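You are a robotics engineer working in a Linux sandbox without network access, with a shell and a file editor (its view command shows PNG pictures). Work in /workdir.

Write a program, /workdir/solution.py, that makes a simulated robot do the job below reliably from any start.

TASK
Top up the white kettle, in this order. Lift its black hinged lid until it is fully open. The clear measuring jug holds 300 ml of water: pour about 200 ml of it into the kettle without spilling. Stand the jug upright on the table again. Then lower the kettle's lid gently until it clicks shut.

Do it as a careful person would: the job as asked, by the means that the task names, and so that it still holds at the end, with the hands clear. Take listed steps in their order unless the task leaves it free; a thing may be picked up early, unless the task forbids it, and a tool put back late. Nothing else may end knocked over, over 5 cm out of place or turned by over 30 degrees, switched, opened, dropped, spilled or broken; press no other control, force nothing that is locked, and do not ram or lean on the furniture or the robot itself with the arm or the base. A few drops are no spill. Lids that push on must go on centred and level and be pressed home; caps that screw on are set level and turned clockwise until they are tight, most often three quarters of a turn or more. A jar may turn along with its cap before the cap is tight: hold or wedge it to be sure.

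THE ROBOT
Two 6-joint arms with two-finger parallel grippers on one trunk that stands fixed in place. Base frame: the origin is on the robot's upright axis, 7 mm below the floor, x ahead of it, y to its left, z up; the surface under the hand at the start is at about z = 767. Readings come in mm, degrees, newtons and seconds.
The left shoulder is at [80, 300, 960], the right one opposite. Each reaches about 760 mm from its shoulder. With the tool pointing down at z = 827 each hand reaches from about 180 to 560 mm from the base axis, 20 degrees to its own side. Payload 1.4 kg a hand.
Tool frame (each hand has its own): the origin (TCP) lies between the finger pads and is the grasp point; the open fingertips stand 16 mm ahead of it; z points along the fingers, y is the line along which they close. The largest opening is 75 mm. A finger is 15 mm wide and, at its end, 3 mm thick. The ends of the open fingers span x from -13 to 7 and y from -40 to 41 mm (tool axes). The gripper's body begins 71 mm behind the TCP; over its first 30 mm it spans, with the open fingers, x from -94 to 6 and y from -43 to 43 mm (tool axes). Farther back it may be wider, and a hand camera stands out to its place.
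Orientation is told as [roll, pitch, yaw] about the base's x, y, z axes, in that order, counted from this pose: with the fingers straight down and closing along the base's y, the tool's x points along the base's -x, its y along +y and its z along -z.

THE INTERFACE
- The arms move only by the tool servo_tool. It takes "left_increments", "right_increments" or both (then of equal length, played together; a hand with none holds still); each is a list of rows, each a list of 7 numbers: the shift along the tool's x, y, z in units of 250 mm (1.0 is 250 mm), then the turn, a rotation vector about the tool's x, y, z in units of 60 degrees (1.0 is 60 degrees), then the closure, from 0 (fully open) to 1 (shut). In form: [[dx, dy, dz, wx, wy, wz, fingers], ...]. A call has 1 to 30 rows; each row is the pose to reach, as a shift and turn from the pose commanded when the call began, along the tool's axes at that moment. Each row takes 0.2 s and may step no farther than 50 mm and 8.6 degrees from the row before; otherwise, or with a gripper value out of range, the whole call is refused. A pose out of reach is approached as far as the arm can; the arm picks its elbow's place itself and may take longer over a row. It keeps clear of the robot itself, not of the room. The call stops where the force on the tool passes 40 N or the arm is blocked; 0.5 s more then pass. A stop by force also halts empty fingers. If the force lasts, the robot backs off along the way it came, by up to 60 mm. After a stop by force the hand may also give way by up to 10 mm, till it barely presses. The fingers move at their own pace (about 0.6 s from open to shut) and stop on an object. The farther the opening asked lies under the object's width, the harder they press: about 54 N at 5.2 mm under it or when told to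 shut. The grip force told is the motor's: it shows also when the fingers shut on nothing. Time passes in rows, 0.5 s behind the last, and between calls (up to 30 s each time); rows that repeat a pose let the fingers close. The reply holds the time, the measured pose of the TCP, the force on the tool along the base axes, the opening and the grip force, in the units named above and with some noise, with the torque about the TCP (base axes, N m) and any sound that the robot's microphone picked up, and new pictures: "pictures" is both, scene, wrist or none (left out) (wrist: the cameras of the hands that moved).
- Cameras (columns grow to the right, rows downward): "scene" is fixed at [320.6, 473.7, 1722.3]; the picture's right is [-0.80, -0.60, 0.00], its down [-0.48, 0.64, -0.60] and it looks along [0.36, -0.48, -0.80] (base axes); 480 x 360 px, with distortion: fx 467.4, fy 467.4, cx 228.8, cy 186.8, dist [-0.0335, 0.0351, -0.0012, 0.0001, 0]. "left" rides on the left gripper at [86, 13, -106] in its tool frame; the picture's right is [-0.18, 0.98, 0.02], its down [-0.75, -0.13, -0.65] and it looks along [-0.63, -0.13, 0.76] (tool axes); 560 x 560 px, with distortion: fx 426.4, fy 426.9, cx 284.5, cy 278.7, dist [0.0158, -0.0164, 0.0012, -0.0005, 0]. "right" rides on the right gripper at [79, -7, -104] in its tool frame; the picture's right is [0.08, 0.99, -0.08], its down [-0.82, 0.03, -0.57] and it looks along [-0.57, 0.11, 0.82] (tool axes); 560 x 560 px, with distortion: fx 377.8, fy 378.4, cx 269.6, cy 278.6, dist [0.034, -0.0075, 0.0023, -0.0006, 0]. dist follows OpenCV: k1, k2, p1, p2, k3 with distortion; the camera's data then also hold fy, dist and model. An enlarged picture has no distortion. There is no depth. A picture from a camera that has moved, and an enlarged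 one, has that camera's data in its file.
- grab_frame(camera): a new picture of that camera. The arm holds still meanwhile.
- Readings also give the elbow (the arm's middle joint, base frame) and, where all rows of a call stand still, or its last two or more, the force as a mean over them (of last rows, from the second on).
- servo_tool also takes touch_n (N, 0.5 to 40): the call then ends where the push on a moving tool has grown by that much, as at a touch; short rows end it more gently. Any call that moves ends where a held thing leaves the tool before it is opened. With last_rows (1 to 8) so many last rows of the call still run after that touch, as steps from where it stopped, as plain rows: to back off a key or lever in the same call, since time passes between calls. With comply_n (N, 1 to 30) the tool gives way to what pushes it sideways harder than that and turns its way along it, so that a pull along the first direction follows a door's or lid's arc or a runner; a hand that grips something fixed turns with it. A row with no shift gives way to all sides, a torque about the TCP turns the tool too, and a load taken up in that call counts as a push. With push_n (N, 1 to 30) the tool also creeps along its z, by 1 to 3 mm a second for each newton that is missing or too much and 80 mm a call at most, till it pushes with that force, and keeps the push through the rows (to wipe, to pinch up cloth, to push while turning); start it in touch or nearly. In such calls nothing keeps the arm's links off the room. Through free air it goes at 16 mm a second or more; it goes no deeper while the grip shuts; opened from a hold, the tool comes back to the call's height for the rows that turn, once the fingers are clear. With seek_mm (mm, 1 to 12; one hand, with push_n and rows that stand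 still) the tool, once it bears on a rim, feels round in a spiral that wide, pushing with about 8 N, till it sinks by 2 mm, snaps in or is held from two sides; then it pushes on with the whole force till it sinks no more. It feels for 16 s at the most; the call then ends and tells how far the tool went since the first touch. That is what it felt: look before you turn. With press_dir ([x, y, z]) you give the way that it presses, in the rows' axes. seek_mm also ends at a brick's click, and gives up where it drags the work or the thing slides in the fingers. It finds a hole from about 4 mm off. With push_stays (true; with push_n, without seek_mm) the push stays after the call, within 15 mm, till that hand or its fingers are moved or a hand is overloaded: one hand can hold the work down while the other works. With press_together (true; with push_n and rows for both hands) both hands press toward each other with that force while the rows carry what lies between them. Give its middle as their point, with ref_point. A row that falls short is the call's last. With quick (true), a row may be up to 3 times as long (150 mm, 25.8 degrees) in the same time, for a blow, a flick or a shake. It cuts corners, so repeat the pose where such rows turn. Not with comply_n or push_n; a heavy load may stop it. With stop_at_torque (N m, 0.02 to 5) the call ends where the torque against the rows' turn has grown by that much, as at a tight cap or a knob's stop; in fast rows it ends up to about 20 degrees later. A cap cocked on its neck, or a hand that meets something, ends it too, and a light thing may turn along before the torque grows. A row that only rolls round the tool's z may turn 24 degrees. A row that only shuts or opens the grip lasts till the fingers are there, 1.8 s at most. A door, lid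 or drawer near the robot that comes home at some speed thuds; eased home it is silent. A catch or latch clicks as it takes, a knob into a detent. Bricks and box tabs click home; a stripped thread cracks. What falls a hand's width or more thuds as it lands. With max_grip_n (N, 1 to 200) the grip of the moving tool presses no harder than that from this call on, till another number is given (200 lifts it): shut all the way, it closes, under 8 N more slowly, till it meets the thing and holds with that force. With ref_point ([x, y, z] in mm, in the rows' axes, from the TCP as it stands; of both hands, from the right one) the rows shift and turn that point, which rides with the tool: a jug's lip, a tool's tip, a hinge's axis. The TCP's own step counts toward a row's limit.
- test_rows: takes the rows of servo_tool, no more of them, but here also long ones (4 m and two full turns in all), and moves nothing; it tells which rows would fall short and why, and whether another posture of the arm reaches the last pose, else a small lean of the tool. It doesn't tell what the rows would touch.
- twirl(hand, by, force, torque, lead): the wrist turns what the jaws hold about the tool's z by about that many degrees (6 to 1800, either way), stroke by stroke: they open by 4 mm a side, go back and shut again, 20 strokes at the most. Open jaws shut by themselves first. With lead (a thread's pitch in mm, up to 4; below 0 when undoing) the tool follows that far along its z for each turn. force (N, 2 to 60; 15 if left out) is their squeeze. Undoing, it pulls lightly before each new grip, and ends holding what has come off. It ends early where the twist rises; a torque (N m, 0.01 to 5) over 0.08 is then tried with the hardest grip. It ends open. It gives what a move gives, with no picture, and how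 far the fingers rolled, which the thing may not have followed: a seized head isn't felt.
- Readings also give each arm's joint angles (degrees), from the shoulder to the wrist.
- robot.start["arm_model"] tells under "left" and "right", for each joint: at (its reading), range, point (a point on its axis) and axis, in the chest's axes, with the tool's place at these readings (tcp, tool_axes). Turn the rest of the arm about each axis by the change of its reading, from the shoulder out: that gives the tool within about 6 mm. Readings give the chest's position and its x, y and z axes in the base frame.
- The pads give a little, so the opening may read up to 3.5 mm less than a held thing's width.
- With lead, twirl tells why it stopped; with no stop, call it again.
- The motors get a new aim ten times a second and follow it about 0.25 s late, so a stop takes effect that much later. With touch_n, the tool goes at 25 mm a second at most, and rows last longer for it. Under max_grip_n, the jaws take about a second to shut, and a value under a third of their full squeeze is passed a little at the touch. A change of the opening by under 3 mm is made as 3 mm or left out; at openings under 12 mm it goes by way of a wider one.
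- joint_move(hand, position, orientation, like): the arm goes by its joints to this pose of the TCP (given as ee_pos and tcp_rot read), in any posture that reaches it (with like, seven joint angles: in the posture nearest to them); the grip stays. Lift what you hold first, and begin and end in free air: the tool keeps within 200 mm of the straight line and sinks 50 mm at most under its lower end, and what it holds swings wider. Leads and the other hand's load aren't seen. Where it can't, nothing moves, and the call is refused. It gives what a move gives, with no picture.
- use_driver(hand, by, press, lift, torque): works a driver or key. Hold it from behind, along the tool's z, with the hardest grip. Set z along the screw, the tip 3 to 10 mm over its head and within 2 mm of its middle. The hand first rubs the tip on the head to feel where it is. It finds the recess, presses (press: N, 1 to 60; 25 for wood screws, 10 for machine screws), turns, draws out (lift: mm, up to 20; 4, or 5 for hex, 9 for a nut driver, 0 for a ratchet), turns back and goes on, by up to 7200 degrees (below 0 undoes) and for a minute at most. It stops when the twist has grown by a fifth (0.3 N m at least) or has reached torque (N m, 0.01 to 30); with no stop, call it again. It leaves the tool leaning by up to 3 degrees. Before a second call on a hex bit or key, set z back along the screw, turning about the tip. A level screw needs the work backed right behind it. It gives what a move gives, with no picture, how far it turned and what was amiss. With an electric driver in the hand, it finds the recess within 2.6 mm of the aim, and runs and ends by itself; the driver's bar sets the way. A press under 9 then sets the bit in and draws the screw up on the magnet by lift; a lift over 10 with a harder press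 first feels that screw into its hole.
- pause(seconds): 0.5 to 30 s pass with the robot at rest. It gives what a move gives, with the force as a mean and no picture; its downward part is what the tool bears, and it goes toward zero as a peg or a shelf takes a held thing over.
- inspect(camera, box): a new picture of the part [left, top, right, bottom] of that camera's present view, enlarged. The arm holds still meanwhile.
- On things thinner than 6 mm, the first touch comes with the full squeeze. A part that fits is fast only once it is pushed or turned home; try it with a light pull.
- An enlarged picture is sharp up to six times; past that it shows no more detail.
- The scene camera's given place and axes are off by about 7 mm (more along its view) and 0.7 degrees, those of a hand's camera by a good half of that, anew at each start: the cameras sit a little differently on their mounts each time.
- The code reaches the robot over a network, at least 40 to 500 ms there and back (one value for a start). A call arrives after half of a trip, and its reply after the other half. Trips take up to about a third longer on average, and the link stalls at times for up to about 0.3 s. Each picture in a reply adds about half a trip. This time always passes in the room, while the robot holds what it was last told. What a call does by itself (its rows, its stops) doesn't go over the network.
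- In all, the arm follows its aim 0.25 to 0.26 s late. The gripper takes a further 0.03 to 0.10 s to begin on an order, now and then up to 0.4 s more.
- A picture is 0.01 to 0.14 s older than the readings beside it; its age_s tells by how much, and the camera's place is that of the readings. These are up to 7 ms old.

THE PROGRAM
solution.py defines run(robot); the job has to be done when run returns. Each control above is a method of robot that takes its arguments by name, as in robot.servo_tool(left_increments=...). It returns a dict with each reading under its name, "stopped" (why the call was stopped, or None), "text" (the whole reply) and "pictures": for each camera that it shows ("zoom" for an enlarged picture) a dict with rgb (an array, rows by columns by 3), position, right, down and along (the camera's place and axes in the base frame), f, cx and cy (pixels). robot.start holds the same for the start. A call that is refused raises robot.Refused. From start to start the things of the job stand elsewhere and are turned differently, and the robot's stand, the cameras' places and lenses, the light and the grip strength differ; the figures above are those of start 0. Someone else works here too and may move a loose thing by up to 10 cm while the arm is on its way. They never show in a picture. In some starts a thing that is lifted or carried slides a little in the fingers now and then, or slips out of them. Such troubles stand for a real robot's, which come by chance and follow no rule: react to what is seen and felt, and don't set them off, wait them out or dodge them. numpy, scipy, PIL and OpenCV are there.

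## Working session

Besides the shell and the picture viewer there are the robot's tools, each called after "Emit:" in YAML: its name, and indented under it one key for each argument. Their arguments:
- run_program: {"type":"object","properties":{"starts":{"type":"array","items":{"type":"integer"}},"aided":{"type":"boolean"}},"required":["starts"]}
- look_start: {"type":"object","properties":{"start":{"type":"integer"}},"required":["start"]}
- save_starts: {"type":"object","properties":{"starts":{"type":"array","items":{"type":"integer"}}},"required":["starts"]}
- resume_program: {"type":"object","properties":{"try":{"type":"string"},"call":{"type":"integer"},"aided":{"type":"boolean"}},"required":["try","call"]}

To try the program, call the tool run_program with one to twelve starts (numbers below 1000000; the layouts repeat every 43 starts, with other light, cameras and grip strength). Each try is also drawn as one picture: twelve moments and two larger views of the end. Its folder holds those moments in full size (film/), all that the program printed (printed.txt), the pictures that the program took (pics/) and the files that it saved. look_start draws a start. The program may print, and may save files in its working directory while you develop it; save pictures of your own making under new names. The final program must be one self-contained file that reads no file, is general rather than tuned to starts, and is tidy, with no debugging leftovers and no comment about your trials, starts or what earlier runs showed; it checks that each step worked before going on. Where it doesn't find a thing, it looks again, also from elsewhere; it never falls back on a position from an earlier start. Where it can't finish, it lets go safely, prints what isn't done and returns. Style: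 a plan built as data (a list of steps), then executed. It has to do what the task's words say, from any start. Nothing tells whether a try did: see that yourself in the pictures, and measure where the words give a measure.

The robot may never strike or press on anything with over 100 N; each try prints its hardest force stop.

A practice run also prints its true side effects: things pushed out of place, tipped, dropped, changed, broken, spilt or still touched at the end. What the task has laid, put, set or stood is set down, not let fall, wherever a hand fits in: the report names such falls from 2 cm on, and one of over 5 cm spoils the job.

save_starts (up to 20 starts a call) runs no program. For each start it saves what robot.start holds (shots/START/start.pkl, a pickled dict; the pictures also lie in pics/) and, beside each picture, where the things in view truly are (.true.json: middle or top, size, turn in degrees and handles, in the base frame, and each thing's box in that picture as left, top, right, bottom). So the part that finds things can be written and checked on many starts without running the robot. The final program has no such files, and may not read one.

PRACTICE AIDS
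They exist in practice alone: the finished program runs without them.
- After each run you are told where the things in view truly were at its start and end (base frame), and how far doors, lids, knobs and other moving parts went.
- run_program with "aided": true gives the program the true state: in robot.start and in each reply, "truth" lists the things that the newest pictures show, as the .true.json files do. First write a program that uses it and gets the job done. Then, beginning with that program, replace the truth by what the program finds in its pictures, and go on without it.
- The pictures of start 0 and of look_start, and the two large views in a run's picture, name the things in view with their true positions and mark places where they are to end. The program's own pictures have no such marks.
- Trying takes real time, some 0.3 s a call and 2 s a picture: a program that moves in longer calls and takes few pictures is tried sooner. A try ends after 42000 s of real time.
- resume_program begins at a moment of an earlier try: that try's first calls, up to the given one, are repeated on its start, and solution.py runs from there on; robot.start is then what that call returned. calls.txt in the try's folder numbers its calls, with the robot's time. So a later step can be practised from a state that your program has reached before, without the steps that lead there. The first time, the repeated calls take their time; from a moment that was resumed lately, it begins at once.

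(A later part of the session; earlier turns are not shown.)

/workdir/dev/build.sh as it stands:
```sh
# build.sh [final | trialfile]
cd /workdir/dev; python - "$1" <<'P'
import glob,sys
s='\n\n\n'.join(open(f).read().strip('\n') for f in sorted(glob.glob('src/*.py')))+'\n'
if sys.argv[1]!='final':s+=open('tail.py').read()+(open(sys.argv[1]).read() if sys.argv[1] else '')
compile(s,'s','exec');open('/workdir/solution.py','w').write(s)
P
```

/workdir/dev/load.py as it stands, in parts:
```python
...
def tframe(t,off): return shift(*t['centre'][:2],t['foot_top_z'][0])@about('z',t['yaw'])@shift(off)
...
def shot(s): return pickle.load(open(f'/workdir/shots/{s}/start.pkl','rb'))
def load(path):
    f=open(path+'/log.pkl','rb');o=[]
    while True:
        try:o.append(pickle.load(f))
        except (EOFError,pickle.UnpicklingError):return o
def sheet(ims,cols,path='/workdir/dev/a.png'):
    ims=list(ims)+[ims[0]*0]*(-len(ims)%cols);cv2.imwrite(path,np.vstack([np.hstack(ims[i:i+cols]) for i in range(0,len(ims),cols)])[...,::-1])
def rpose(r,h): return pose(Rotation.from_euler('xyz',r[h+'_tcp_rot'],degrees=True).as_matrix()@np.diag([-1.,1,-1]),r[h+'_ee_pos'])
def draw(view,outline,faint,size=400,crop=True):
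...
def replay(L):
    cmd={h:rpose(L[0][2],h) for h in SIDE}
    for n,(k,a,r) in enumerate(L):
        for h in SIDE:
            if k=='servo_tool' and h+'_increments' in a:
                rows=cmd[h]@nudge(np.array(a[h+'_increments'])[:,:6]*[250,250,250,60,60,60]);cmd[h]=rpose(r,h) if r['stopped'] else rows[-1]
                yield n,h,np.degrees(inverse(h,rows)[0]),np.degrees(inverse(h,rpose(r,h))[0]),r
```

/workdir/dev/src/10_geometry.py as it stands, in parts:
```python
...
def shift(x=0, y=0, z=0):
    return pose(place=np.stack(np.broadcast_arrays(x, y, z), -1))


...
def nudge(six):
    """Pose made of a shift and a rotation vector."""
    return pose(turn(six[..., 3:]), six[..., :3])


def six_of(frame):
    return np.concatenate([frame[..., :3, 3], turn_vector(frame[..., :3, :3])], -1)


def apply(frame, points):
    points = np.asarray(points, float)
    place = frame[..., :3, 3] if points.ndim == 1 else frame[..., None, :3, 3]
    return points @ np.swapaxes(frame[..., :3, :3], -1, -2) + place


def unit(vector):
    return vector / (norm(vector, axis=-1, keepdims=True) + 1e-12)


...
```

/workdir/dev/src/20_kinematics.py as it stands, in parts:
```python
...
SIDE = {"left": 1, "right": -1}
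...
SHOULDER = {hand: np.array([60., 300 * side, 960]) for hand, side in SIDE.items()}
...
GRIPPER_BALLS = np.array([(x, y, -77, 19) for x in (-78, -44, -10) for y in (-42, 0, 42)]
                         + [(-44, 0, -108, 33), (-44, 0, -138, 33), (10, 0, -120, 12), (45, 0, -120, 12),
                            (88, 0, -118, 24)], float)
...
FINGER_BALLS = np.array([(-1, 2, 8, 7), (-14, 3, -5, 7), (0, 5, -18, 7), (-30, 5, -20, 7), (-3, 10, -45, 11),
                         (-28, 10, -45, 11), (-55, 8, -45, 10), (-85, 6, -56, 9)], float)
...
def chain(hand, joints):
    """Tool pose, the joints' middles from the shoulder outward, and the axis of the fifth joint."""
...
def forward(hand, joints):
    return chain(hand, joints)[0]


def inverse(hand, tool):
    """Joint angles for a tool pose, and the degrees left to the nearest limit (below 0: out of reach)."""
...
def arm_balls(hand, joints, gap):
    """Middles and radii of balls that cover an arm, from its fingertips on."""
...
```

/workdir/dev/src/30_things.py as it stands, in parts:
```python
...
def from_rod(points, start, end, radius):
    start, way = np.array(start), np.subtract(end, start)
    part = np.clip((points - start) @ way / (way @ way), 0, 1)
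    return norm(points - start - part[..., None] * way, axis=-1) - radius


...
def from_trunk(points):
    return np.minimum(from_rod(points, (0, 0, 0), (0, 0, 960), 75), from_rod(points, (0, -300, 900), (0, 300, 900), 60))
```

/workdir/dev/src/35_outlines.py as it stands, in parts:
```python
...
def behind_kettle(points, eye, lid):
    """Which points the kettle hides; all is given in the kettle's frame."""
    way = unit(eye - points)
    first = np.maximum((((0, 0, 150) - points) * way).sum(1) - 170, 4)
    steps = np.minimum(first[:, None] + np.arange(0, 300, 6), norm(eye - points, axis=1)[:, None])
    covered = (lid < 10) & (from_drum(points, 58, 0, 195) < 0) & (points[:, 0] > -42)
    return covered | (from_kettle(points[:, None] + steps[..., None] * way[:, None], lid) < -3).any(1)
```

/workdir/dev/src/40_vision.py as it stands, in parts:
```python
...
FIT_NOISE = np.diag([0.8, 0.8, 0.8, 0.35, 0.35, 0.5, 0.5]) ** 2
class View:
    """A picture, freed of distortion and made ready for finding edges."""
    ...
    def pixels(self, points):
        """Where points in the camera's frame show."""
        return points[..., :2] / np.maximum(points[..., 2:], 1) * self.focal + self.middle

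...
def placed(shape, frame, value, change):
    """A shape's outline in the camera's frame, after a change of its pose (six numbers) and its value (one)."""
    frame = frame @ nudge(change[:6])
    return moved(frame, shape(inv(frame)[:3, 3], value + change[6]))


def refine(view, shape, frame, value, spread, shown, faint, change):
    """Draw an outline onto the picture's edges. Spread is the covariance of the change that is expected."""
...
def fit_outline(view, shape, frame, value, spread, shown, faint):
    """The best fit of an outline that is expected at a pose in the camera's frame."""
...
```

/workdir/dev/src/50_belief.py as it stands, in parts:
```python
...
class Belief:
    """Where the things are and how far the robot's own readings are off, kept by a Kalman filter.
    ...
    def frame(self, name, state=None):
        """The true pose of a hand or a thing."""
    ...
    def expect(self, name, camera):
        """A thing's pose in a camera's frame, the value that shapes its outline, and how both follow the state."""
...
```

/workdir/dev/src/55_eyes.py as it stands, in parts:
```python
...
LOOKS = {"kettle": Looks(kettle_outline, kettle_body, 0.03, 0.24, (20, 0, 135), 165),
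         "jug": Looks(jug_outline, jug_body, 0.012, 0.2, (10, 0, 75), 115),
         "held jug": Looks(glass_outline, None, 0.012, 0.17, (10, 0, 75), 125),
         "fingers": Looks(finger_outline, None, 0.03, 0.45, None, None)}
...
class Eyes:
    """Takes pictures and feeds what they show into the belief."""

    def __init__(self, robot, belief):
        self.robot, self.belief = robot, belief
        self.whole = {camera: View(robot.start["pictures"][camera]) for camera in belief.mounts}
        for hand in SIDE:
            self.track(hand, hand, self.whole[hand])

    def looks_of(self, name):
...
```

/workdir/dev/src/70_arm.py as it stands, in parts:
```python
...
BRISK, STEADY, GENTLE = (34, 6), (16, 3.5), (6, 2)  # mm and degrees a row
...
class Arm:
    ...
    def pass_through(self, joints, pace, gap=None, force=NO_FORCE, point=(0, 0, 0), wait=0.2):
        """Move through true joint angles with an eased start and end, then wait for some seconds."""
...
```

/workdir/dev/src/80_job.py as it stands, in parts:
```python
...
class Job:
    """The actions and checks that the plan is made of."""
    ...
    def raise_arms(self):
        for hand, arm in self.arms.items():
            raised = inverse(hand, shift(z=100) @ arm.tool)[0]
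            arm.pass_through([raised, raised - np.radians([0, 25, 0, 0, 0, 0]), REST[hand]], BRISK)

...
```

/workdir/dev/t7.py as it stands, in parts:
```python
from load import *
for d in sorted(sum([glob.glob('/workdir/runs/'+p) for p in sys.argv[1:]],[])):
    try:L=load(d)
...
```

Emit:
run_program:
  starts: [5,2]
  aided: true

```text
start 5: the program ran to its end; ended at 157 s after 65 calls; force stops 0; side effects: none; picture: runs/025_start5/film.png
truly, at the start (base frame, mm): kettle lid middle [497.0, 306.0, 952.0], turned to -0.0 degrees (shut 0.0, open 82.0); measuring jug middle [535.0, -26.0, 826.0], turned 167.0 degrees; kettle middle [490.0, 279.0, 851.0], turned -105.0 degrees; tea table top top [801.0, -481.0, 754.0], turned 4.0 degrees; kettle switch middle [390.0, 280.0, 775.0], turned to -0.0 degrees (shut 0.0, open 14.0); microfibre cloth middle [699.0, -449.0, 756.0], its own corners [[522.0, -292.0, 757.0], [543.0, -615.0, 758.0], [866.0, -600.0, 757.0], [845.0, -277.0, 756.0]], 100% lying open; kettle base middle [698.0, 301.0, 765.0], turned -123.0 degrees
truly, at the end (base frame, mm): kettle lid middle [497.0, 306.0, 952.0], turned to -0.0 degrees (shut 0.0, open 82.0); measuring jug middle [535.0, -26.0, 826.0], turned 167.0 degrees; kettle middle [490.0, 279.0, 851.0], turned -105.0 degrees; tea table top top [801.0, -481.0, 754.0], turned 4.0 degrees; kettle switch middle [390.0, 280.0, 775.0], turned to -0.0 degrees (shut 0.0, open 14.0)
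truly, parts that move: kettle lid turns from 0 (shut) to 82 (open) degrees: -0 at the start, -0 to -0 on the way, -0 at the end; kettle switch turns from 0 (shut) to 14 (open) degrees: -0 at the start, -0 to -0 on the way, -0 at the end
CRASH

start 2: the program ran to its end; ended at 246 s after 102 calls; force stops 0; side effects: none; picture: runs/025_start2/film.png
truly, at the start (base frame, mm): kettle lid middle [574.0, 27.0, 966.0], turned to -0.0 degrees (shut 0.0, open 82.0); measuring jug middle [515.0, -191.0, 839.0], turned 174.0 degrees; kettle middle [599.0, 15.0, 865.0], turned -23.0 degrees; tea table top top [744.0, -523.0, 767.0], turned -5.0 degrees; microfibre cloth middle [649.0, -476.0, 770.0], its own corners [[499.0, -292.0, 771.0], [468.0, -614.0, 772.0], [789.0, -651.0, 770.0], [820.0, -329.0, 770.0]], 100% lying open; kettle base middle [789.0, 279.0, 778.0], turned -118.0 degrees
truly, at the end (base frame, mm): kettle lid middle [574.0, 27.0, 966.0], turned to -0.0 degrees (shut 0.0, open 82.0); measuring jug middle [515.0, -191.0, 839.0], turned 174.0 degrees; kettle middle [599.0, 15.0, 865.0], turned -23.0 degrees; tea table top top [744.0, -523.0, 767.0], turned -5.0 degrees; kettle switch middle [583.0, -83.0, 789.0], turned to -0.0 degrees (shut 0.0, open 14.0); spray bottle trigger middle [792.0, -23.0, 991.0], turned to -0.0 degrees (shut 0.0, open 20.0); spray bottle middle [798.0, -59.0, 901.0], turned -81.0 degrees
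truly, parts that move: kettle lid turns from 0 (shut) to 82 (open) degrees: -0 at the start, -0 to -0 on the way, -0 at the end; spray bottle trigger turns from 0 (shut) to 20 (open) degrees: -0 at the start, -0 to -0 on the way, -0 at the end; kettle switch turns from 0 (shut) to 14 (open) degrees: -0 at the start, -0 to -0 on the way, -0 at the end
```

```bash
cd /workdir/dev && grep -E "MEM|EXTRA" ../runs/025_start5/log.txt | tail -2 | cut -c1-260; cat > t8.py <<'E'
# true camera poses from wrist pictures of aided runs -> obs.pkl
from load import *
out={}
for d in sorted(sum([glob.glob('/workdir/runs/'+p) for p in sys.argv[1:]],[])):
    L=load(d);F=[];f=open(d+'/frames.pkl','rb')
    try:
        while 1:F.append(pickle.load(f))
    except Exception:pass
    S=L[0][2];mount={h:inv(rpose(S,h))@View(S['pictures'][h]).frame for h in SIDE};back={h:{0:np.zeros(6)} for h in SIDE};last={h:np.degrees(inverse(h,rpose(S,h))[0]) for h in SIDE};b={h:np.zeros(6) for h in SIDE}
    for n,h,cmd,q,r in replay(L):
        for c in cmd:b[h]=np.clip(b[h]+(c-last[h])/1.5,-1,1);last[h]=c
        back[h][n]=b[h]
    for n,name,cam,ok,fr,val,sh,holder,score in F:
        if cam=='scene' or not ok or holder or (name not in SIDE and score<55):continue
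        V=View(L[n][2]['pictures'][cam]);lk=LOOKS['fingers' if name in SIDE else name];spread=np.diag([8,8,8,3,3,3,.3])**2
        fit=refine(V,lk.outline,fr,val,spread,sh,lk.faint,np.zeros(7));T={t['name']:t for t in L[n][2]['truth']};key={'jug':'measuring jug'}.get(name,name)
        if name not in SIDE and key not in T:continue
        W=None if name in SIDE else tframe(T[key],-31.5 if name=='kettle' else -15)
        out.setdefault((int(d.split('start')[1]),cam),[]).append(dict(n=n,run=d[14:],name=name,rel=fr@nudge(fit.change[:6]),cov=inv(fit.certainty+inv(spread))[:6,:6],W=W,q=inverse(cam,V.frame@inv(mount[cam]))[0],mount=mount[cam],back=back[cam][max(k for k in back[cam] if k<=n)],score=fit.score))
pickle.dump(out,open('obs.pkl','wb'));print({k:sum(o['W'] is not None for o in v) for k,v in out.items()})
E
python t8.py '025*' '024_start4' '022*'
cat > t9.py <<'E'
from load import *
from scipy.optimize import least_squares
np.set_printoptions(precision=2)
O=pickle.load(open('obs.pkl','rb'))
def gravity(h,q):
    qs=q[:,None]+1e-4*np.eye(7,6,-1);tool,(s,e,w,k),_=chain(h,qs)
    U=1.4*(s+e)[...,2]/2+1.0*(e+w)[...,2]/2+.45*(w+k)[...,2]/2+.4*k[...,2]+.8*apply(tool,np.array([-38.,0,-95]))[...,2]
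    return -(U[:,1:]-U[:,:1])/1e-4*9.81/1000
for key in [(5,'left'),(2,'left'),(4,'left')]:
    ob=O[key];h=key[1];A=[o for o in ob if o['W'] is not None and o['run'][:3] in('024','025')];Fi=[o for o in ob if o['W'] is None][:4]
    q=np.array([o['q'] for o in A]);rel=np.array([o['rel'] for o in A]);W=np.array([o['W'] for o in A]);back=np.array([o['back'] for o in A]);G=gravity(h,q);mount=A[0]['mount']
    wh=lambda o:np.linalg.cholesky(inv(o['cov']+FIT_NOISE[:6,:6]/2)).T
    Wt=np.array([wh(o) for o in A])
    print(key,len(A),'q range',np.degrees(np.ptp(q,axis=0)).round(),'G sd',G.std(0))
    feats={'G':G,'sgnG':np.tanh(G/.02),'back':back,'q':q,'sin':np.sin(q),'cos':np.cos(q),'sin2':np.sin(2*q),'cos2':np.cos(2*q)}
    for use in [(),('G',),('sgnG',),('back',),('q',),('sin','cos'),('sin2','cos2'),('G','sgnG','back'),('G','sgnG','back','q')]:
        def res(x):
            e=x[:6]+sum(feats[u]*x[18+6*i:24+6*i] for i,u in enumerate(use));M=mount@nudge(x[6:12])
            r=six_of(inv(rel)@inv(forward(h,q+np.radians(e))@M)@W@nudge(x[12:18]))
            return np.r_[np.einsum('nij,nj->ni',Wt,r).ravel(),np.ravel([wh(o)@six_of(inv(o['rel'])@inv(M)) for o in Fi]),x[6:12]/[2.4,2.4,4.5,.3,.3,.3],x[12:18]/[.5,.5,.5,.01,.01,.4],x[18:]/3,x[:6]/5]
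        s=least_squares(res,np.zeros(18+6*len(use)),loss='soft_l1',f_scale=2);print('  ',use,'rms %.2f'%np.sqrt((s.fun[:6*len(A)]**2).mean()),s.x[:6],*s.x[18:].reshape(-1,6))
E
python t9.py
```

```text
[62] EXTRA {'left hand out of reach, approached as far as the arm can': "row 10 (row 10: the arm would meet the robot's body; short by 3.0 mm and 5.0 degrees)"}
[64] EXTRA {'left hand out of reach, approached as far as the arm can': "row 2 (row 2: the arm would meet the robot's body; short by 5.0 mm and 5.0 degrees)"}Traceback (most recent call last):
  File "/workdir/dev/t8.py", line 15, in <module>
    V=View(L[n][2]['pictures'][cam]);lk=LOOKS['fingers' if name in SIDE else name];spread=np.diag([8,8,8,3,3,3,.3])**2
           ~~~~~~~~~~~~~~~~~~~^^^^^
KeyError: 'left'
Traceback (most recent call last):
  File "/workdir/dev/t9.py", line 4, in <module>
    O=pickle.load(open('obs.pkl','rb'))
                  ~~~~^^^^^^^^^^^^^^^^
FileNotFoundError: [Errno 2] No such file or directory: 'obs.pkl'
```

```bash
cd /workdir/dev && sed -i "s/if cam=='scene' or not ok/if cam=='scene' or cam not in L[n][2]['pictures'] or not ok/" t8.py && python t8.py '025*' '024_start4' '022*' && python t9.py | sed -E 's/  +/ /g; s/\b0\././g'
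```

```text
{(10, 'left'): 2, (10, 'right'): 11, (11, 'right'): 6, (11, 'left'): 1, (2, 'left'): 43, (2, 'right'): 6, (3, 'right'): 2, (3, 'left'): 16, (4, 'left'): 17, (4, 'right'): 0, (5, 'left'): 35, (5, 'right'): 0}
(5, 'left') 26 q range [119. 75. 86. 91. 140. 196.] G sd [. 2.48 .72 .42 .26 .02]
 () rms 1.99 [-.13 -.24 .34 -2.34 .08 -2.28]
 ('G',) rms 1.93 [-.18 -.6 .66 -2.65 .07 -2.24] [-. .05 -.02 .24 -.42 -3.03]
 ('sgnG',) rms 1.86 [-.12 -.75 .29 -2.4 .07 -2.28] [-. .48 .1 .03 -.01 -.05]
 ('back',) rms 1.86 [-.19 -.16 .19 -2.33 .13 -2.35] [-.1 .04 -.04 -.14 .02 .08]
 ('q',) rms 1.92 [-.2 -.26 .45 -2. .08 -2.28] [-.01 .2 -.09 -.33 .18 .01]
 ('sin', 'cos') rms 1.75 [ .13 -2.19 .39 -3.75 .1 -2.12] [ .17 .42 -.14 1.09 .3 .09] [-.4 1.97 -.15 1.22 .01 -.25]
 ('sin2', 'cos2') rms 1.79 [-.12 -.96 .37 -2.46 .13 -2.28] [ .21 .26 -.09 .45 .19 .06] [-.08 .64 .07 .08 -.06 -.13]
 ('G', 'sgnG', 'back') rms 1.66 [-.18 -1.01 .23 -2.52 .11 -2.28] [ . .05 .03 -.07 -.68 -.8 ] [ . .4 .08 .11 .13 -.09] [-.12 .01 -.03 -.17 -.03 .08]
 ('G', 'sgnG', 'back', 'q') rms 1.65 [-.16 -2.1 .46 -2.05 .1 -2.34] [ . .22 -.08 -.13 -.11 -.54] [ . .51 .16 .14 .1 -.18] [-.15 -.01 -.03 -.16 -.05 .16] [ .15 -1.24 .07 -.22 .22 -.17]
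(2, 'left') 41 q range [ 70. 76. 115. 118. 134. 203.] G sd [. 2.21 .35 .37 .26 .03]
 () rms 2.19 [-.23 -.03 .09 -2.89 -.26 -2.48]
 ('G',) rms 2.16 [-.27 -1.41 .66 -2.96 -.25 -2.46] [. .07 .02 .25 .69 3.67]
 ('sgnG',) rms 2.19 [-.21 -.11 .21 -3.09 -.31 -2.4 ] [-. -.04 .08 .17 .12 .15]
 ('back',) rms 2.11 [-.25 .22 -.16 -2.84 -.22 -2.52] [-.17 -.02 -. .01 -.08 -.14]
 ('q',) rms 2.17 [-.03 -2.2 2.59 -2.88 -.27 -2.5 ] [ .53 .67 -.26 -.27 -.3 -.11]
 ('sin', 'cos') rms 2.15 [-.47 -1.3 2.11 -2.98 -.18 -2.5 ] [ .39 .35 .11 -.33 -.32 -.17] [ .43 -.85 .33 .06 -.11 .06]
 ('sin2', 'cos2') rms 2.15 [-.28 -1.27 1.63 -3.06 -.27 -2.41] [ .14 .12 .04 -.03 -.1 -.21] [ .23 -.38 -.04 .01 -. .09]
 ('G', 'sgnG', 'back') rms 2.08 [-.26 -.81 .39 -3.09 -.24 -2.47] [-. .06 .01 .27 .74 .73] [ . -.29 .14 .09 .07 .02] [-.08 -.02 .02 .03 .05 -.07]
 ('G', 'sgnG', 'back', 'q') rms 2.06 [ .08 -1.34 1.47 -3.04 -.26 -2.5 ] [ . -.03 .05 .11 -.04 -.11] [-. -.48 .53 .04 .04 .16] [-.17 -.01 .02 .02 -.05 -.12] [ .74 .95 -.21 -.19 -.25 .07]
(4, 'left') 7 q range [ 76. 43. 52. 41. 106. 156.] G sd [. 1.84 .37 .26 .25 .02]
 () rms 2.02 [-.35 -.45 .34 -.06 .12 3.38]
 ('G',) rms 2.00 [-.4 -.6 -1.38 .14 .16 3.37] [-. .02 .3 -.35 .02 -2.19]
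 ('sgnG',) rms 1.98 [-.33 -.32 .22 -.03 .06 3.41] [-. -.11 .08 -. .02 -.45]
 ('back',) rms 1.99 [-.42 -.46 .29 .02 .21 3.19] [ .07 -.01 .02 -.04 .04 .15]
 ('q',) rms 1.90 [-.32 -.7 1. .22 .09 3.48] [ .36 .01 -.22 -.36 .16 .29]
 ('sin', 'cos') rms 1.86 [ .52 .04 -.34 -2.6 -.26 3.61] [.46 .07 1.09 1.8 .05 .37] [-.98 -.81 .16 1.94 .48 -.29]
 ('sin2', 'cos2') rms 1.85 [-.21 -.56 .39 -1.05 .04 3.48] [.31 .06 .11 1.21 .11 .58] [-.22 -.24 -.41 -.01 .14 .03]
 ('G', 'sgnG', 'back') rms 1.83 [-.39 -.79 -1.12 .22 .13 3.32] [ . .08 .35 -.55 -.01 .1 ] [ . -.28 -.4 .08 -.06 -.72] [ .12 -.18 -.14 -.2 -.02 -.11]
 ('G', 'sgnG', 'back', 'q') rms 1.75 [-.43 -.34 1.78 .06 .12 3.54] [ . -.04 -.08 -.04 -2.05 .21] [-. -.12 .63 .02 -.17 .34] [ .15 -.17 .1 -.15 .01 -.18] [-.04 .66 -.73 -.17 -1.09 .73]
```

```bash
cd /workdir/dev && cat > t10.py <<'E'
from load import *
from scipy.optimize import least_squares,minimize
np.set_printoptions(precision=2)
O=pickle.load(open('obs.pkl','rb'));D=[]
for key,ob in O.items():
    h=key[1];A=[o for o in ob if o['W'] is not None];Fi=[o for o in ob if o['W'] is None][:2]
    if len(A)<4:continue
    q=np.array([o['q'] for o in A]);rel=np.array([o['rel'] for o in A]);W=np.array([o['W'] for o in A]);mount=A[0]['mount']
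    wh=lambda o:np.linalg.cholesky(inv(3*o['cov']+FIT_NOISE[:6,:6])).T
    Wt=np.array([wh(o) for o in A]);raw=lambda x:six_of(inv(rel)@inv(forward(h,q+np.radians(x[:6]))@mount@nudge(x[6:12]))@W@nudge(x[12:18]))
    res=lambda x:np.r_[np.einsum('nij,nj->ni',Wt,raw(x)).ravel(),.3*np.ravel([wh(o)@six_of(inv(o['rel'])@inv(mount@nudge(x[6:12]))) for o in Fi]),x[6:12]/[2.4,2.4,4.5,.3,.3,.3],x[12:18]/[.5,.5,.5,.01,.01,.4],x[:6]/[1,1,1,3,3,3]]
    x=least_squares(res,np.zeros(18),loss='soft_l1',f_scale=2).x;r=raw(x);J=np.stack([(raw(x+.01*np.eye(18)[i])-r)/.01 for i in range(6)],-1)
    print(key,len(A),'off',x[:6],'mount',x[6:12],'finger res',six_of(inv(Fi[0]['rel'])@inv(mount@nudge(x[6:12]))))
    for o,ri,Ji in zip(A,r,J):D.append((o,ri,Ji))
for name in('kettle','jug'):
    d=[x for x in D if x[0]['name']==name];mid=np.array(LOOKS[name].middle,float);E=[]
    for o,r,J in d:
        c=apply(o['rel'],mid);z=unit(c);x=unit(np.cross(o['rel'][:3,2],z));B=np.array([x,np.cross(z,x),z])@o['rel'][:3,:3]
        M=np.block([[B,B@np.radians(np.cross(np.eye(3),mid)).T],[np.zeros((3,3)),B]]);E.append((M@r,M@o['cov']@M.T,M@J))
    r,C,J=map(np.array,zip(*E));print(name,len(d),'view-frame residual mean',r.mean(0),'sd',r.std(0),'claimed',np.sqrt(np.median(np.einsum('nii->ni',C),0)))
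    def nll(p):
        S=p[0]**2*C+np.diag(p[1:7]**2)+(J*p[7:]**2)@J.transpose(0,2,1);return (np.einsum('ni,nij,nj->n',r,inv(S),r).clip(0,30)+np.linalg.slogdet(S)[1]).sum()
    s=minimize(nll,np.r_[1.5,[.7]*3,[.3]*3,[.2]*6]);print('   scale, noise, play',abs(s.x))
E
python t10.py | sed -E 's/  +/ /g; s/\b0\././g'
```

```text
(10, 'right') 11 off [-.21 -.55 1.44 -1.04 .68 -.53] mount [ 2.3 .26 -1.12 -.1 .1 -.01] finger res [-.13 .92 4.16 -.14 .31 -.06]
(11, 'right') 6 off [-.16 -1.21 1.53 -1.88 -.47 2.65] mount [-.63 2.55 -9. -.72 .35 .29] finger res [-.95 -1.36 2.78 .45 .63 -.21]
(2, 'left') 43 off [-.24 .04 .2 -2.95 -.25 -2.46] mount [ 2.83 -2.41 -12.66 -.09 .24 .02] finger res [-1.56 .06 2.43 . .19 .05]
(2, 'right') 6 off [-.29 2.2 -3.11 4.81 -1.07 -.13] mount [ . .02 7.44 -.25 .22 .14] finger res [-.26 -.73 -4.11 .2 -.06 -.03]
(3, 'left') 16 off [ .57 .63 .09 1.58 .52 -.27] mount [ 2.54 -2.64 -1.45 .26 .23 .06] finger res [-2.11 .85 -.86 -.05 -.02 .11]
(4, 'left') 17 off [-.09 .49 -.6 .32 -.1 3.35] mount [-.21 -1.85 -5.74 .08 .27 .27] finger res [-2.58 .08 1.4 .21 .21 -.02]
(5, 'left') 35 off [-.04 .22 .42 -2.14 .17 -2.26] mount [-3.13 .03 9.75 -.28 -.13 .01] finger res [-4.18 .27 7.05 -.08 .65 -.02]
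kettle 106 view-frame residual mean [ .14 .32 -.74 -.23 .02 -.09] sd [1.34 1.73 2.66 1.11 .66 .43] claimed [.2 .24 .7 .2 .25 .19]
 scale, noise, play [1.69 .96 .89 .98 .66 .16 .15 .09 . . . . . ]
jug 28 view-frame residual mean [-.28 -.77 -.15 -.1 .58 -.01] sd [2.22 1.53 1.77 .51 3.26 1.22] claimed [.15 .15 .45 .14 .24 .2 ]
 scale, noise, play [1.91 1.39 .91 . .43 .34 .23 .26 .06 .1 . . .29]
```

```bash
cd /workdir/dev && cat > t11.py <<'E'
from load import *
np.set_printoptions(precision=1);ims=[];R=[]
for s in range(60):
    S=shot(s);B=Belief(S)
    for h in SIDE:
        V=View(S['pictures'][h]);fr,val,sl=B.expect(h,h);lk=LOOKS['fingers'];out=[]
        for dz in(-16,-8,0,8,16):
            f0=shift(z=-dz)@fr;ft=fit_outline(V,lk.outline,f0,val,sl@B.doubt@sl.T+FIT_NOISE,np.s_[:],lk.faint);out.append((ft.match,six_of(fr@inv(f0@nudge(ft.change[:6]))),f0,ft))
        b=max(out,key=lambda o:o[0]);R.append(np.r_[b[1],out[2][1],b[0],out[2][0]])
        if (s,h) in((5,'left'),(2,'left'),(4,'left'),(3,'left'),(11,'right'),(2,'right')):print(s,h,*['%.2f:%.0f'%(o[0],o[1][2]) for o in out],b[1])
        if (s,h) in((5,'left'),(2,'left')):ims+=[draw(V,placed(lk.outline,b[2],val,b[3].change),lk.faint,640)]
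R=np.array(R);np.set_printoptions(precision=2);print(R.mean(0),R.std(0),(abs(R[:,2]-R[:,8])>3).sum(),np.sort(R[:,2]).round()[::4]);sheet(ims,2)
E
python t11.py
```

```text
2 left 0.92:-10 0.93:-10 0.92:-9 0.91:-9 0.40:13 [ 3.3 -2.3 -9.7  0.1  0.2  0. ]
2 right 0.40:-10 0.91:4 0.92:4 0.92:5 0.92:5 [-0.3  2.6  5.  -0.2  0.   0. ]
3 left 0.11:-14 0.19:-4 0.33:-1 0.27:0 0.27:10 [ 3.5 -1.  -0.6  0.1  0.1 -0.1]
4 left 0.91:-4 0.92:-3 0.91:-3 0.91:-2 0.90:-2 [ 0.7 -0.6 -3.3  0.2  0.1  0.1]
5 left 0.42:-6 0.43:-5 0.88:17 0.89:17 0.89:18 [-2.3  0.2 17.5  0.2 -0.1  0. ]
11 right 0.87:-7 0.87:-6 0.87:-6 0.86:-5 0.36:10 [-1.1  3.2 -6.3 -0.1  0.  -0.1]
[ 0.12  0.    0.3   0.08  0.02  0.    0.11  0.02  0.23  0.09  0.02 -0.    0.83  0.83] [2.13 2.6  4.87 0.14 0.13 0.22 2.14 2.58 4.55 0.14 0.13 0.23 0.15 0.16] 0 [-16. -10.  -6.  -5.  -5.  -4.  -3.  -3.  -2.  -2.  -2.  -1.  -1.  -1.  -0.   1.   1.   1.   2.   2.   3.   3.   3.   4.   4.   4.   5.   6.   8.   8.]
```

View /workdir/dev/a.png

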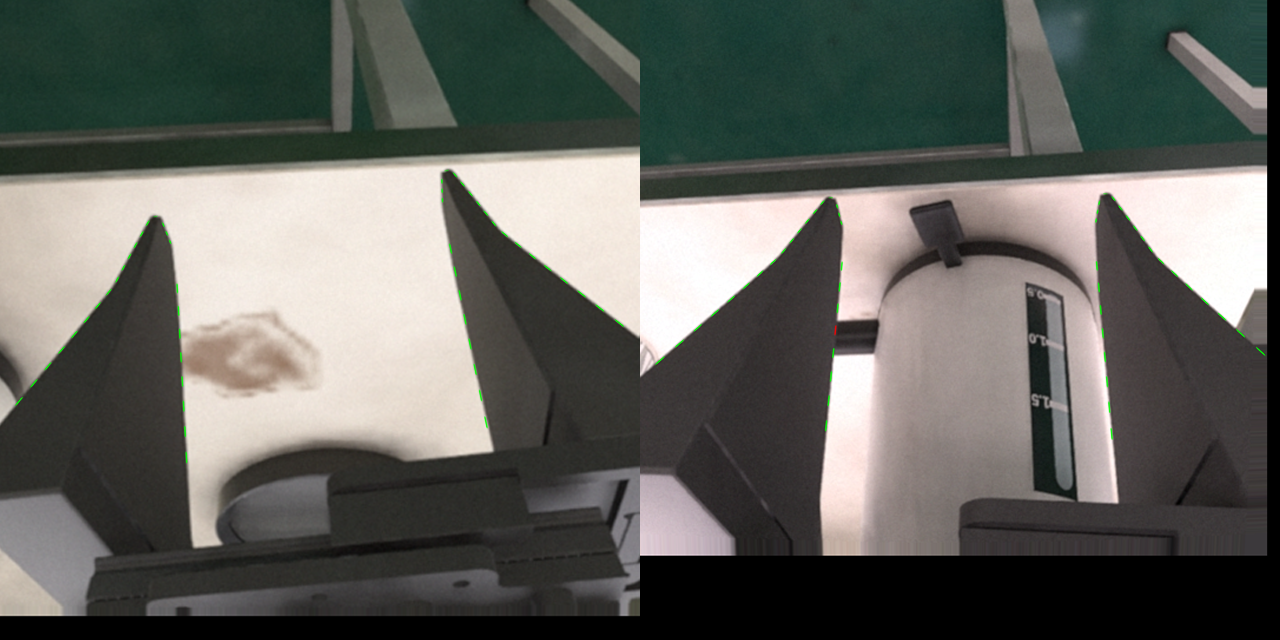

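```bash
cd /workdir/dev && cat > t12.py <<'E'
from load import *
from scipy.optimize import least_squares
np.set_printoptions(precision=2)
O=pickle.load(open('obs.pkl','rb'))
for key in[(5,'left'),(2,'left'),(4,'left')]:
  ob=O[key];h=key[1];A=[o for o in ob if o['name']=='kettle']
  q=np.array([o['q'] for o in A]);rel=np.array([o['rel'] for o in A]);W=np.array([o['W'] for o in A]);mount=A[0]['mount'];Wt=np.array([np.linalg.cholesky(inv(3*o['cov']+FIT_NOISE[:6,:6])).T for o in A]);c=apply(rel,np.array([0,0,130.]))
  for k in(1e-5,.1):
    raw=lambda x:six_of(inv(shift(z=x[18]*c[:,2])@rel)@inv(forward(h,q+np.radians(x[:6]))@mount@nudge(x[6:12]))@W@nudge(x[12:18]))
    res=lambda x:np.r_[np.einsum('nij,nj->ni',Wt,raw(x)).ravel(),x[6:12]/[9,9,45,1,1,1],x[12:19]/[.5,.5,.5,.01,.01,.4,k]]
    s=least_squares(res,np.zeros(19),loss='soft_l1',f_scale=2);x=s.x;print(key,'cost %.0f'%s.cost,x[:6],x[6:12],'%.3f'%x[18],'dist',c[:,2].min().round(),c[:,2].max().round())
b=pickle.load(open('/workdir/runs/022_start5/state18.pkl','rb'))[1]
for p in('left offset','left play','left camera','scene camera','table'):print(p,b['state'][b['index'][p]])
E
python t12.py | sed -E 's/  +/ /g; s/\b0\././g'
```

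```text
(5, 'left') cost 135 [-. -.32 .47 -2.24 .11 -2.3 ] [-2.85 .24 13.22 .06 -.16 -.03] -.000 dist 264.0 383.0
(5, 'left') cost 133 [ .01 -.36 .54 -2.29 .12 -2.25] [-2.66 .22 17.75 .03 -.19 -.06] -.015 dist 264.0 383.0
(2, 'left') cost 209 [-.24 .04 .21 -2.96 -.25 -2.49] [ 2.95 -2.59 -12.78 -.12 .21 .05] -.000 dist 267.0 382.0
(2, 'left') cost 207 [-.24 .03 .22 -2.96 -.26 -2.48] [ 2.96 -2.72 -8.96 -.14 .22 .05] -.012 dist 267.0 382.0
(4, 'left') cost 45 [-.24 -.01 .02 -.01 -. 3.23] [-.78 -.85 -6.45 .17 .29 .28] -.000 dist 225.0 379.0
(4, 'left') cost 43 [-.21 -.12 .15 -.09 -.02 3.28] [-.64 -.99 -1.21 .15 .27 .25] -.016 dist 225.0 379.0
left offset [ 1.1 -.57 -.56 1.25 2.16 .29]
left play [ . -. -. .01 . . ]
left camera [-2.26 .21 17.06 .19 -.08 -. ]
scene camera [-1.76 -2.38 2.41 .26 -.32 -.11]
table [740.85]
```

```bash
cd /workdir/dev && cat t3.py
```

```text
from shapefit import *
which=sys.argv[1]
runs=sorted(glob.glob('/workdir/runs/006_*'))+sorted(glob.glob('/workdir/runs/007_*'))+['/workdir/runs/'+r for r in('014_start31','014_start33','016_start31','017_start31')]+sorted(glob.glob('/workdir/runs/013_*'))
runs+=sorted(glob.glob('/workdir/runs/018_*'))+sorted(glob.glob('/workdir/runs/009_*'))
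obs=[]
for d in runs:
    L=load(d);last=None;T={}
    for n,(k,a,r) in enumerate(L):
        if 'left_ee_pos' in r:last=r
        T.update({t['name']:t for t in r.get('truth',[])})
        if n==0 or last is None or 'kettle' not in T:continue
        for cam,p in r.get('pictures',{}).items():
            if cam=='scene':continue
            cam=a['camera'] if cam=='zoom' else cam;V=View(p);K=tframe(T['kettle'],-31.5);lid=T['kettle lid']['now']
            if which=='k':O,S,val,faint=K,kettle_outline,lid,.03;sv=.1;t=T['kettle']
            else:
                t=T.get('measuring jug')
                if not t or '017' in d and n>10:continue
                O,S,val,faint=tframe(t,-15),jug_outline,43,.012;sv=.5
            if t['tilt']:continue
            C=V.frame if cam=='scene' else rpose(last,cam)@shift(z=-150);sg=np.array([4,4,7,.5,.5,.5] if cam=='scene' else [8,8,8,2.5,2.5,2.5])
            A=six_of(inv(O)@C@nudge(.01*np.eye(6))@inv(C)@O).T/.01*sg;sp=np.diag([1,1,1,.1,.1,.3,sv])**2;sp[:6,:6]+=A@A.T
            F=inv(V.frame)@O;out=placed(S,F,val,np.zeros(7));P=apply(V.frame,out[:,:2].mean(1));eye=V.frame[:3,3]
            sh=~behind_kettle(apply(inv(K),P),apply(inv(K),eye),lid)
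            for h in SIDE:sh&=~behind_balls(P,eye,*arm_balls(h,inverse(h,rpose(last,h))[0],last[h+'_finger_gap']))
            if (sh&V.holds(V.pixels(out[:,0]))).sum()<50 or (cam!='scene' and norm(F[:3,3])>600):continue
            f=fit_outline(V,S,F,val,sp,sh,faint)
            obs.append(dict(view=V,frame=F,value=val,spread=sp,shown=sh,faint=faint,change=f.change,g=d,n=n,cam=cam,O=O,tool=None if cam=='scene' else rpose(last,cam),first=f.match))
print(len(obs))
obs=[o for o in obs if o['first']>.2]
S=shapefit(obs,['lid_outline','kettle_outline'],'kettle_outline',5) if which=='k' else shapefit(obs,['jug_body','jug_outline'],'jug_outline',6,group=True)
for o in obs:o['fit']=refine(o['view'],S,o['frame'],o['value'],o['spread'],o['shown'],o['faint'],o['change']);o['change']=o['fit'].change
print(np.percentile([o['fit'].match*100 for o in obs],[0,10,50,90]))
print('scene mean change',np.mean([o['change'] for o in obs if o['cam']=='scene'],0))
sheet([draw(o['view'],placed(S,o['frame'],o['value'],o['change'])[o['shown']],o['faint'],380) for o in sorted(obs,key=lambda o:norm(apply(o['frame'],[0,0,200])))[2::9][:8]],4,f'/workdir/dev/{which}.png')
pickle.dump([{k:(tuple(v) if k=='fit' else v.frame if k=='view' else v) for k,v in o.items()} for o in obs],open(f'/tmp/obs_{which}.pkl','wb'))
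```

```bash
cd /workdir/dev && cat > t13.py <<'E'
from load import *
np.set_printoptions(precision=1);R={'kettle':{},'jug':{}}
for d in sorted(glob.glob('/workdir/runs/01[3-9]*')+glob.glob('/workdir/runs/02[0-2]*')):
    L=load(d);s=int(d.split('start')[1])
    for n,(k,a,r) in enumerate(L[:12]):
        if k!='inspect' or a['camera']!='scene':continue
        T={t['name']:t for t in r.get('truth',[])};V=View(r['pictures']['zoom'])
        for name,key,off,val in(('kettle','kettle',-31.5,0),('jug','measuring jug',-15,41)):
            if key not in T or s in R[name]:continue
            lk=LOOKS[name];O=tframe(T[key],off);F=inv(V.frame)@O;c=apply(F,np.array([0,0,100.]))
            if norm(V.pixels(c)-V.size/2)>V.size[1]/4:continue
            A=six_of(inv(F)@nudge(.01*np.eye(6))@F).T/.01*[5,5,5,.5,.5,.5];u=np.r_[F[:3,:3].T@unit(c),0,0,0]*30;sp=np.diag([1,1,1,.1,.1,.3,.1 if name=='kettle' else 2])**2;sp[:6,:6]+=A@A.T+np.outer(u,u)
            f=fit_outline(V,lk.outline,F,val,sp,~behind_kettle(placed(lk.outline,F,val,np.zeros(7))[:,0]@inv(F)[:3,:3].T+inv(F)[:3,3],inv(F)[:3,3],0) if name=='kettle' else np.s_[:],lk.faint)
            if f.score>60:R[name][s]=(norm(apply(F@nudge(f.change[:6]),np.array([0,0,100.])))/norm(c)-1)*100
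for k,v in R.items():x=np.array(list(v.values()));print(k,len(x),'%.2f %.2f +-%.2f'%(np.median(x),x.mean(),x.std()/len(x)**.5),x)
E
python t13.py
```

```text
kettle 12 0.37 0.41 +-0.14 [ 0.4  1.1 -0.6  0.3  0.3  0.8  0.1  0.5  0.3 -0.2  0.6  1.2]
jug 12 0.74 0.71 +-0.27 [ 2.5 -0.1  1.3  0.7  0.7 -0.1  1.5  0.7 -1.3 -0.1  1.4  1.2]
```

```bash
cd /workdir/dev && cat > x5.py <<'E'
def trial(robot):
    job=Job(robot);job.raise_arms();rnd=np.random.default_rng(1);h='left';arm=job.arms[h];out=[]
    arm.pass_through(np.radians([0,-10,100,40,0,0]),BRISK)
    while len(out)<700:
        q=np.radians(rnd.uniform([-80,-70,100,-88,-88,-118],[50,50,174,88,88,118]));T=forward(h,q)
        if T[2,3]<820 or T[0,3]<120 or norm(T[:2,3]-SHOULDER[h][:2])>300 or abs(inverse(h,T)[0]-q).max()>.01:continue
        r=robot.r.test_rows(left_increments=[(six_of(inv(arm.commanded)@T)/[250,250,250,60,60,60]).tolist()+[0]])
        out.append((q,r['text']))
    pickle.dump(out,open('self.pkl','wb'))
E
bash build.sh x5.py
```

```text
(no output)
```

Emit:
run_program:
  starts: [2]
  aided: true

```text
start 2: the program ran to its end; ended at 50 s after 703 calls; force stops 0; side effects: none; picture: runs/026_start2/film.png
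truly, at the start (base frame, mm): kettle lid middle [574.0, 27.0, 966.0], turned to -0.0 degrees (shut 0.0, open 82.0); measuring jug middle [515.0, -191.0, 839.0], turned 174.0 degrees; kettle middle [599.0, 15.0, 865.0], turned -23.0 degrees; tea table top top [744.0, -523.0, 767.0], turned -5.0 degrees; microfibre cloth middle [649.0, -476.0, 770.0], its own corners [[499.0, -292.0, 771.0], [468.0, -614.0, 772.0], [789.0, -651.0, 770.0], [820.0, -329.0, 770.0]], 100% lying open; kettle base middle [789.0, 279.0, 778.0], turned -118.0 degrees
truly, at the end (base frame, mm): kettle lid middle [574.0, 27.0, 966.0], turned to -0.0 degrees (shut 0.0, open 82.0); measuring jug middle [515.0, -191.0, 839.0], turned 174.0 degrees; kettle middle [599.0, 15.0, 865.0], turned -23.0 degrees; tea table top top [744.0, -523.0, 767.0], turned -5.0 degrees
truly, parts that move: kettle lid turns from 0 (shut) to 82 (open) degrees: -0 at the start, -0 to -0 on the way, -0 at the end
```

```bash
cd /workdir/dev && python - <<'E'
from load import *
import re,collections
D=pickle.load(open(glob.glob('/workdir/runs/026*/self.pkl')[0],'rb'))
for k,v in collections.Counter(re.sub(r'-?[\d.]+','#',t) for q,t in D).most_common(6):print(v,k[:330])
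E
```

```text
536 every row is in reach
58 left hand would fall short: row # (row #: the arm would meet the robot's body; short by # mm and # degrees; no clear posture reaches the last pose from here; it does with the tool turned by [#, #, #] degrees about the base axes)
58 left hand would fall short: row # (row #: the arm would meet the robot's body; short by # mm and # degrees; no clear posture reaches the last pose from here)
30 left hand would fall short: row # (row #: joint # at its end (# is at the shoulder); short by # mm and # degrees; another posture of the arm reaches the last pose)
6 left hand would fall short: row # (row #: joint # at its end (# is at the shoulder); short by # mm and # degrees; no clear posture reaches the last pose from here; it does with the tool turned by [#, #, #] degrees about the base axes)
5 left hand would fall short: row # (row #: joint # at its end (# is at the shoulder); short by # mm and # degrees; no clear posture reaches the last pose from here)
```

```bash
cd /workdir/dev && cat > t14.py <<'E'
from load import *
from scipy.optimize import minimize
import re
D=pickle.load(open(glob.glob('/workdir/runs/026*/self.pkl')[0],'rb'));print([(np.degrees(q).round().astype(int).tolist(),re.findall(r'joint (\d)',t)[0]) for q,t in D if 'joint' in t][:8])
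D=[(q,'body' in t) for q,t in D if 'joint' not in t];q=np.array([d[0] for d in D]);y=np.array([d[1] for d in D]);h='left'
M,R=arm_balls(h,q,75);n=2*len(FINGER_BALLS)+len(GRIPPER_BALLS)+3;M,R=M[:,:n],R[:n];_,(s,e,w,k),_=chain(h,q)
def seg(P,a,b):
    a,v=a[:,None],(b-a)[:,None];t=np.clip(((P-a)*v).sum(-1)/(v*v).sum(-1),0,1);return norm(P-a-t[...,None]*v,axis=-1)
def parts(p):return np.stack([(seg(M,s,e)-R).min(1)-p[0],(from_rod(M,(p[1],300,0),(p[1],300,p[2]),p[3])-R).min(1),(from_rod(M,(p[4],-400,p[5]),(p[4],p[7],p[5]),p[6])-R).min(1),(from_trunk(M)-R).min(1)],1)
f=lambda p:np.logaddexp(0,np.where(y,1,-1)*parts(p).min(1)/5).clip(0,4).sum()
p=minimize(f,[60,60,960,70,80,880,50,380],method='Powell').x;c=parts(p);print(p,f(p),np.bincount(c[y].argmin(1)));c=c.min(1);print('hit',np.sort(c[y])[-40:].round(),'free',np.sort(c[~y])[:30].round())
print(np.degrees(q[y&(c>15)]).round()[:14])
E
python t14.py | sed -E 's/  +/ /g'; python - <<'E'
import os;os.chdir('/workdir/dev')
from load import *
L=load('/workdir/runs/025_start5')
for n in(62,64):print(np.degrees(inverse('left',rpose(L[n][2],'left'))[0]))
for n,h,cmd,q,r in replay(L):
    if n==62:print(cmd[8:11],forward(h,np.radians(cmd[9]))[:3,3])
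E
```

```text
[([10, 30, 126, 78, 55, 113], '4'), ([-18, 7, 128, 86, -17, -47], '4'), ([-79, -9, 154, 46, 36, 91], '6'), ([-36, 43, 142, 70, 75, 94], '3'), ([-38, -43, 171, -75, -78, 67], '3'), ([-60, 38, 167, 41, 85, -46], '3'), ([32, -38, 115, -82, -86, -31], '5'), ([-73, 15, 166, -10, 54, 107], '6')]
[-212.9 72.6 959.5 49. 128.3 823.3 40.1 370.2] 55.79021158343426 [ 0 56 61 2]
hit [-15. -15. -14. -14. -13. -13. -13. -12. -12. -11. -10. -9. -8. -7. -6. -5. -5. -5. -4. -4. -4. -4. -3. -2. -2. -1. -1. -1. -1. -0. 1. 2. 2.
 3. 4. 5. 6. 8. 10. 31.] free [-27. -15. -12. -9. -9. -6. -5. -4. -4. -4. -4. -2. -2. -1. -1. 0. 0. 1. 2. 2. 2. 4. 6. 6. 7. 8. 8. 9. 9. 9.]
[[ 15. 6. 165. -20. 62. 71.]]
[ -2.3 -48.6 150.   29.9   5.5 -16.9]
[ -2.1 -48.2 150.   29.9   5.3 -16.5]
[[ -2.4 -48.4 149.7  29.9   5.8 -17.1]
 [ -3.  -47.6 148.5  31.    6.1 -11.7]
 [ -3.5 -46.7 147.3  32.    6.5  -6.3]] [287.4 297.2 958. ]
```

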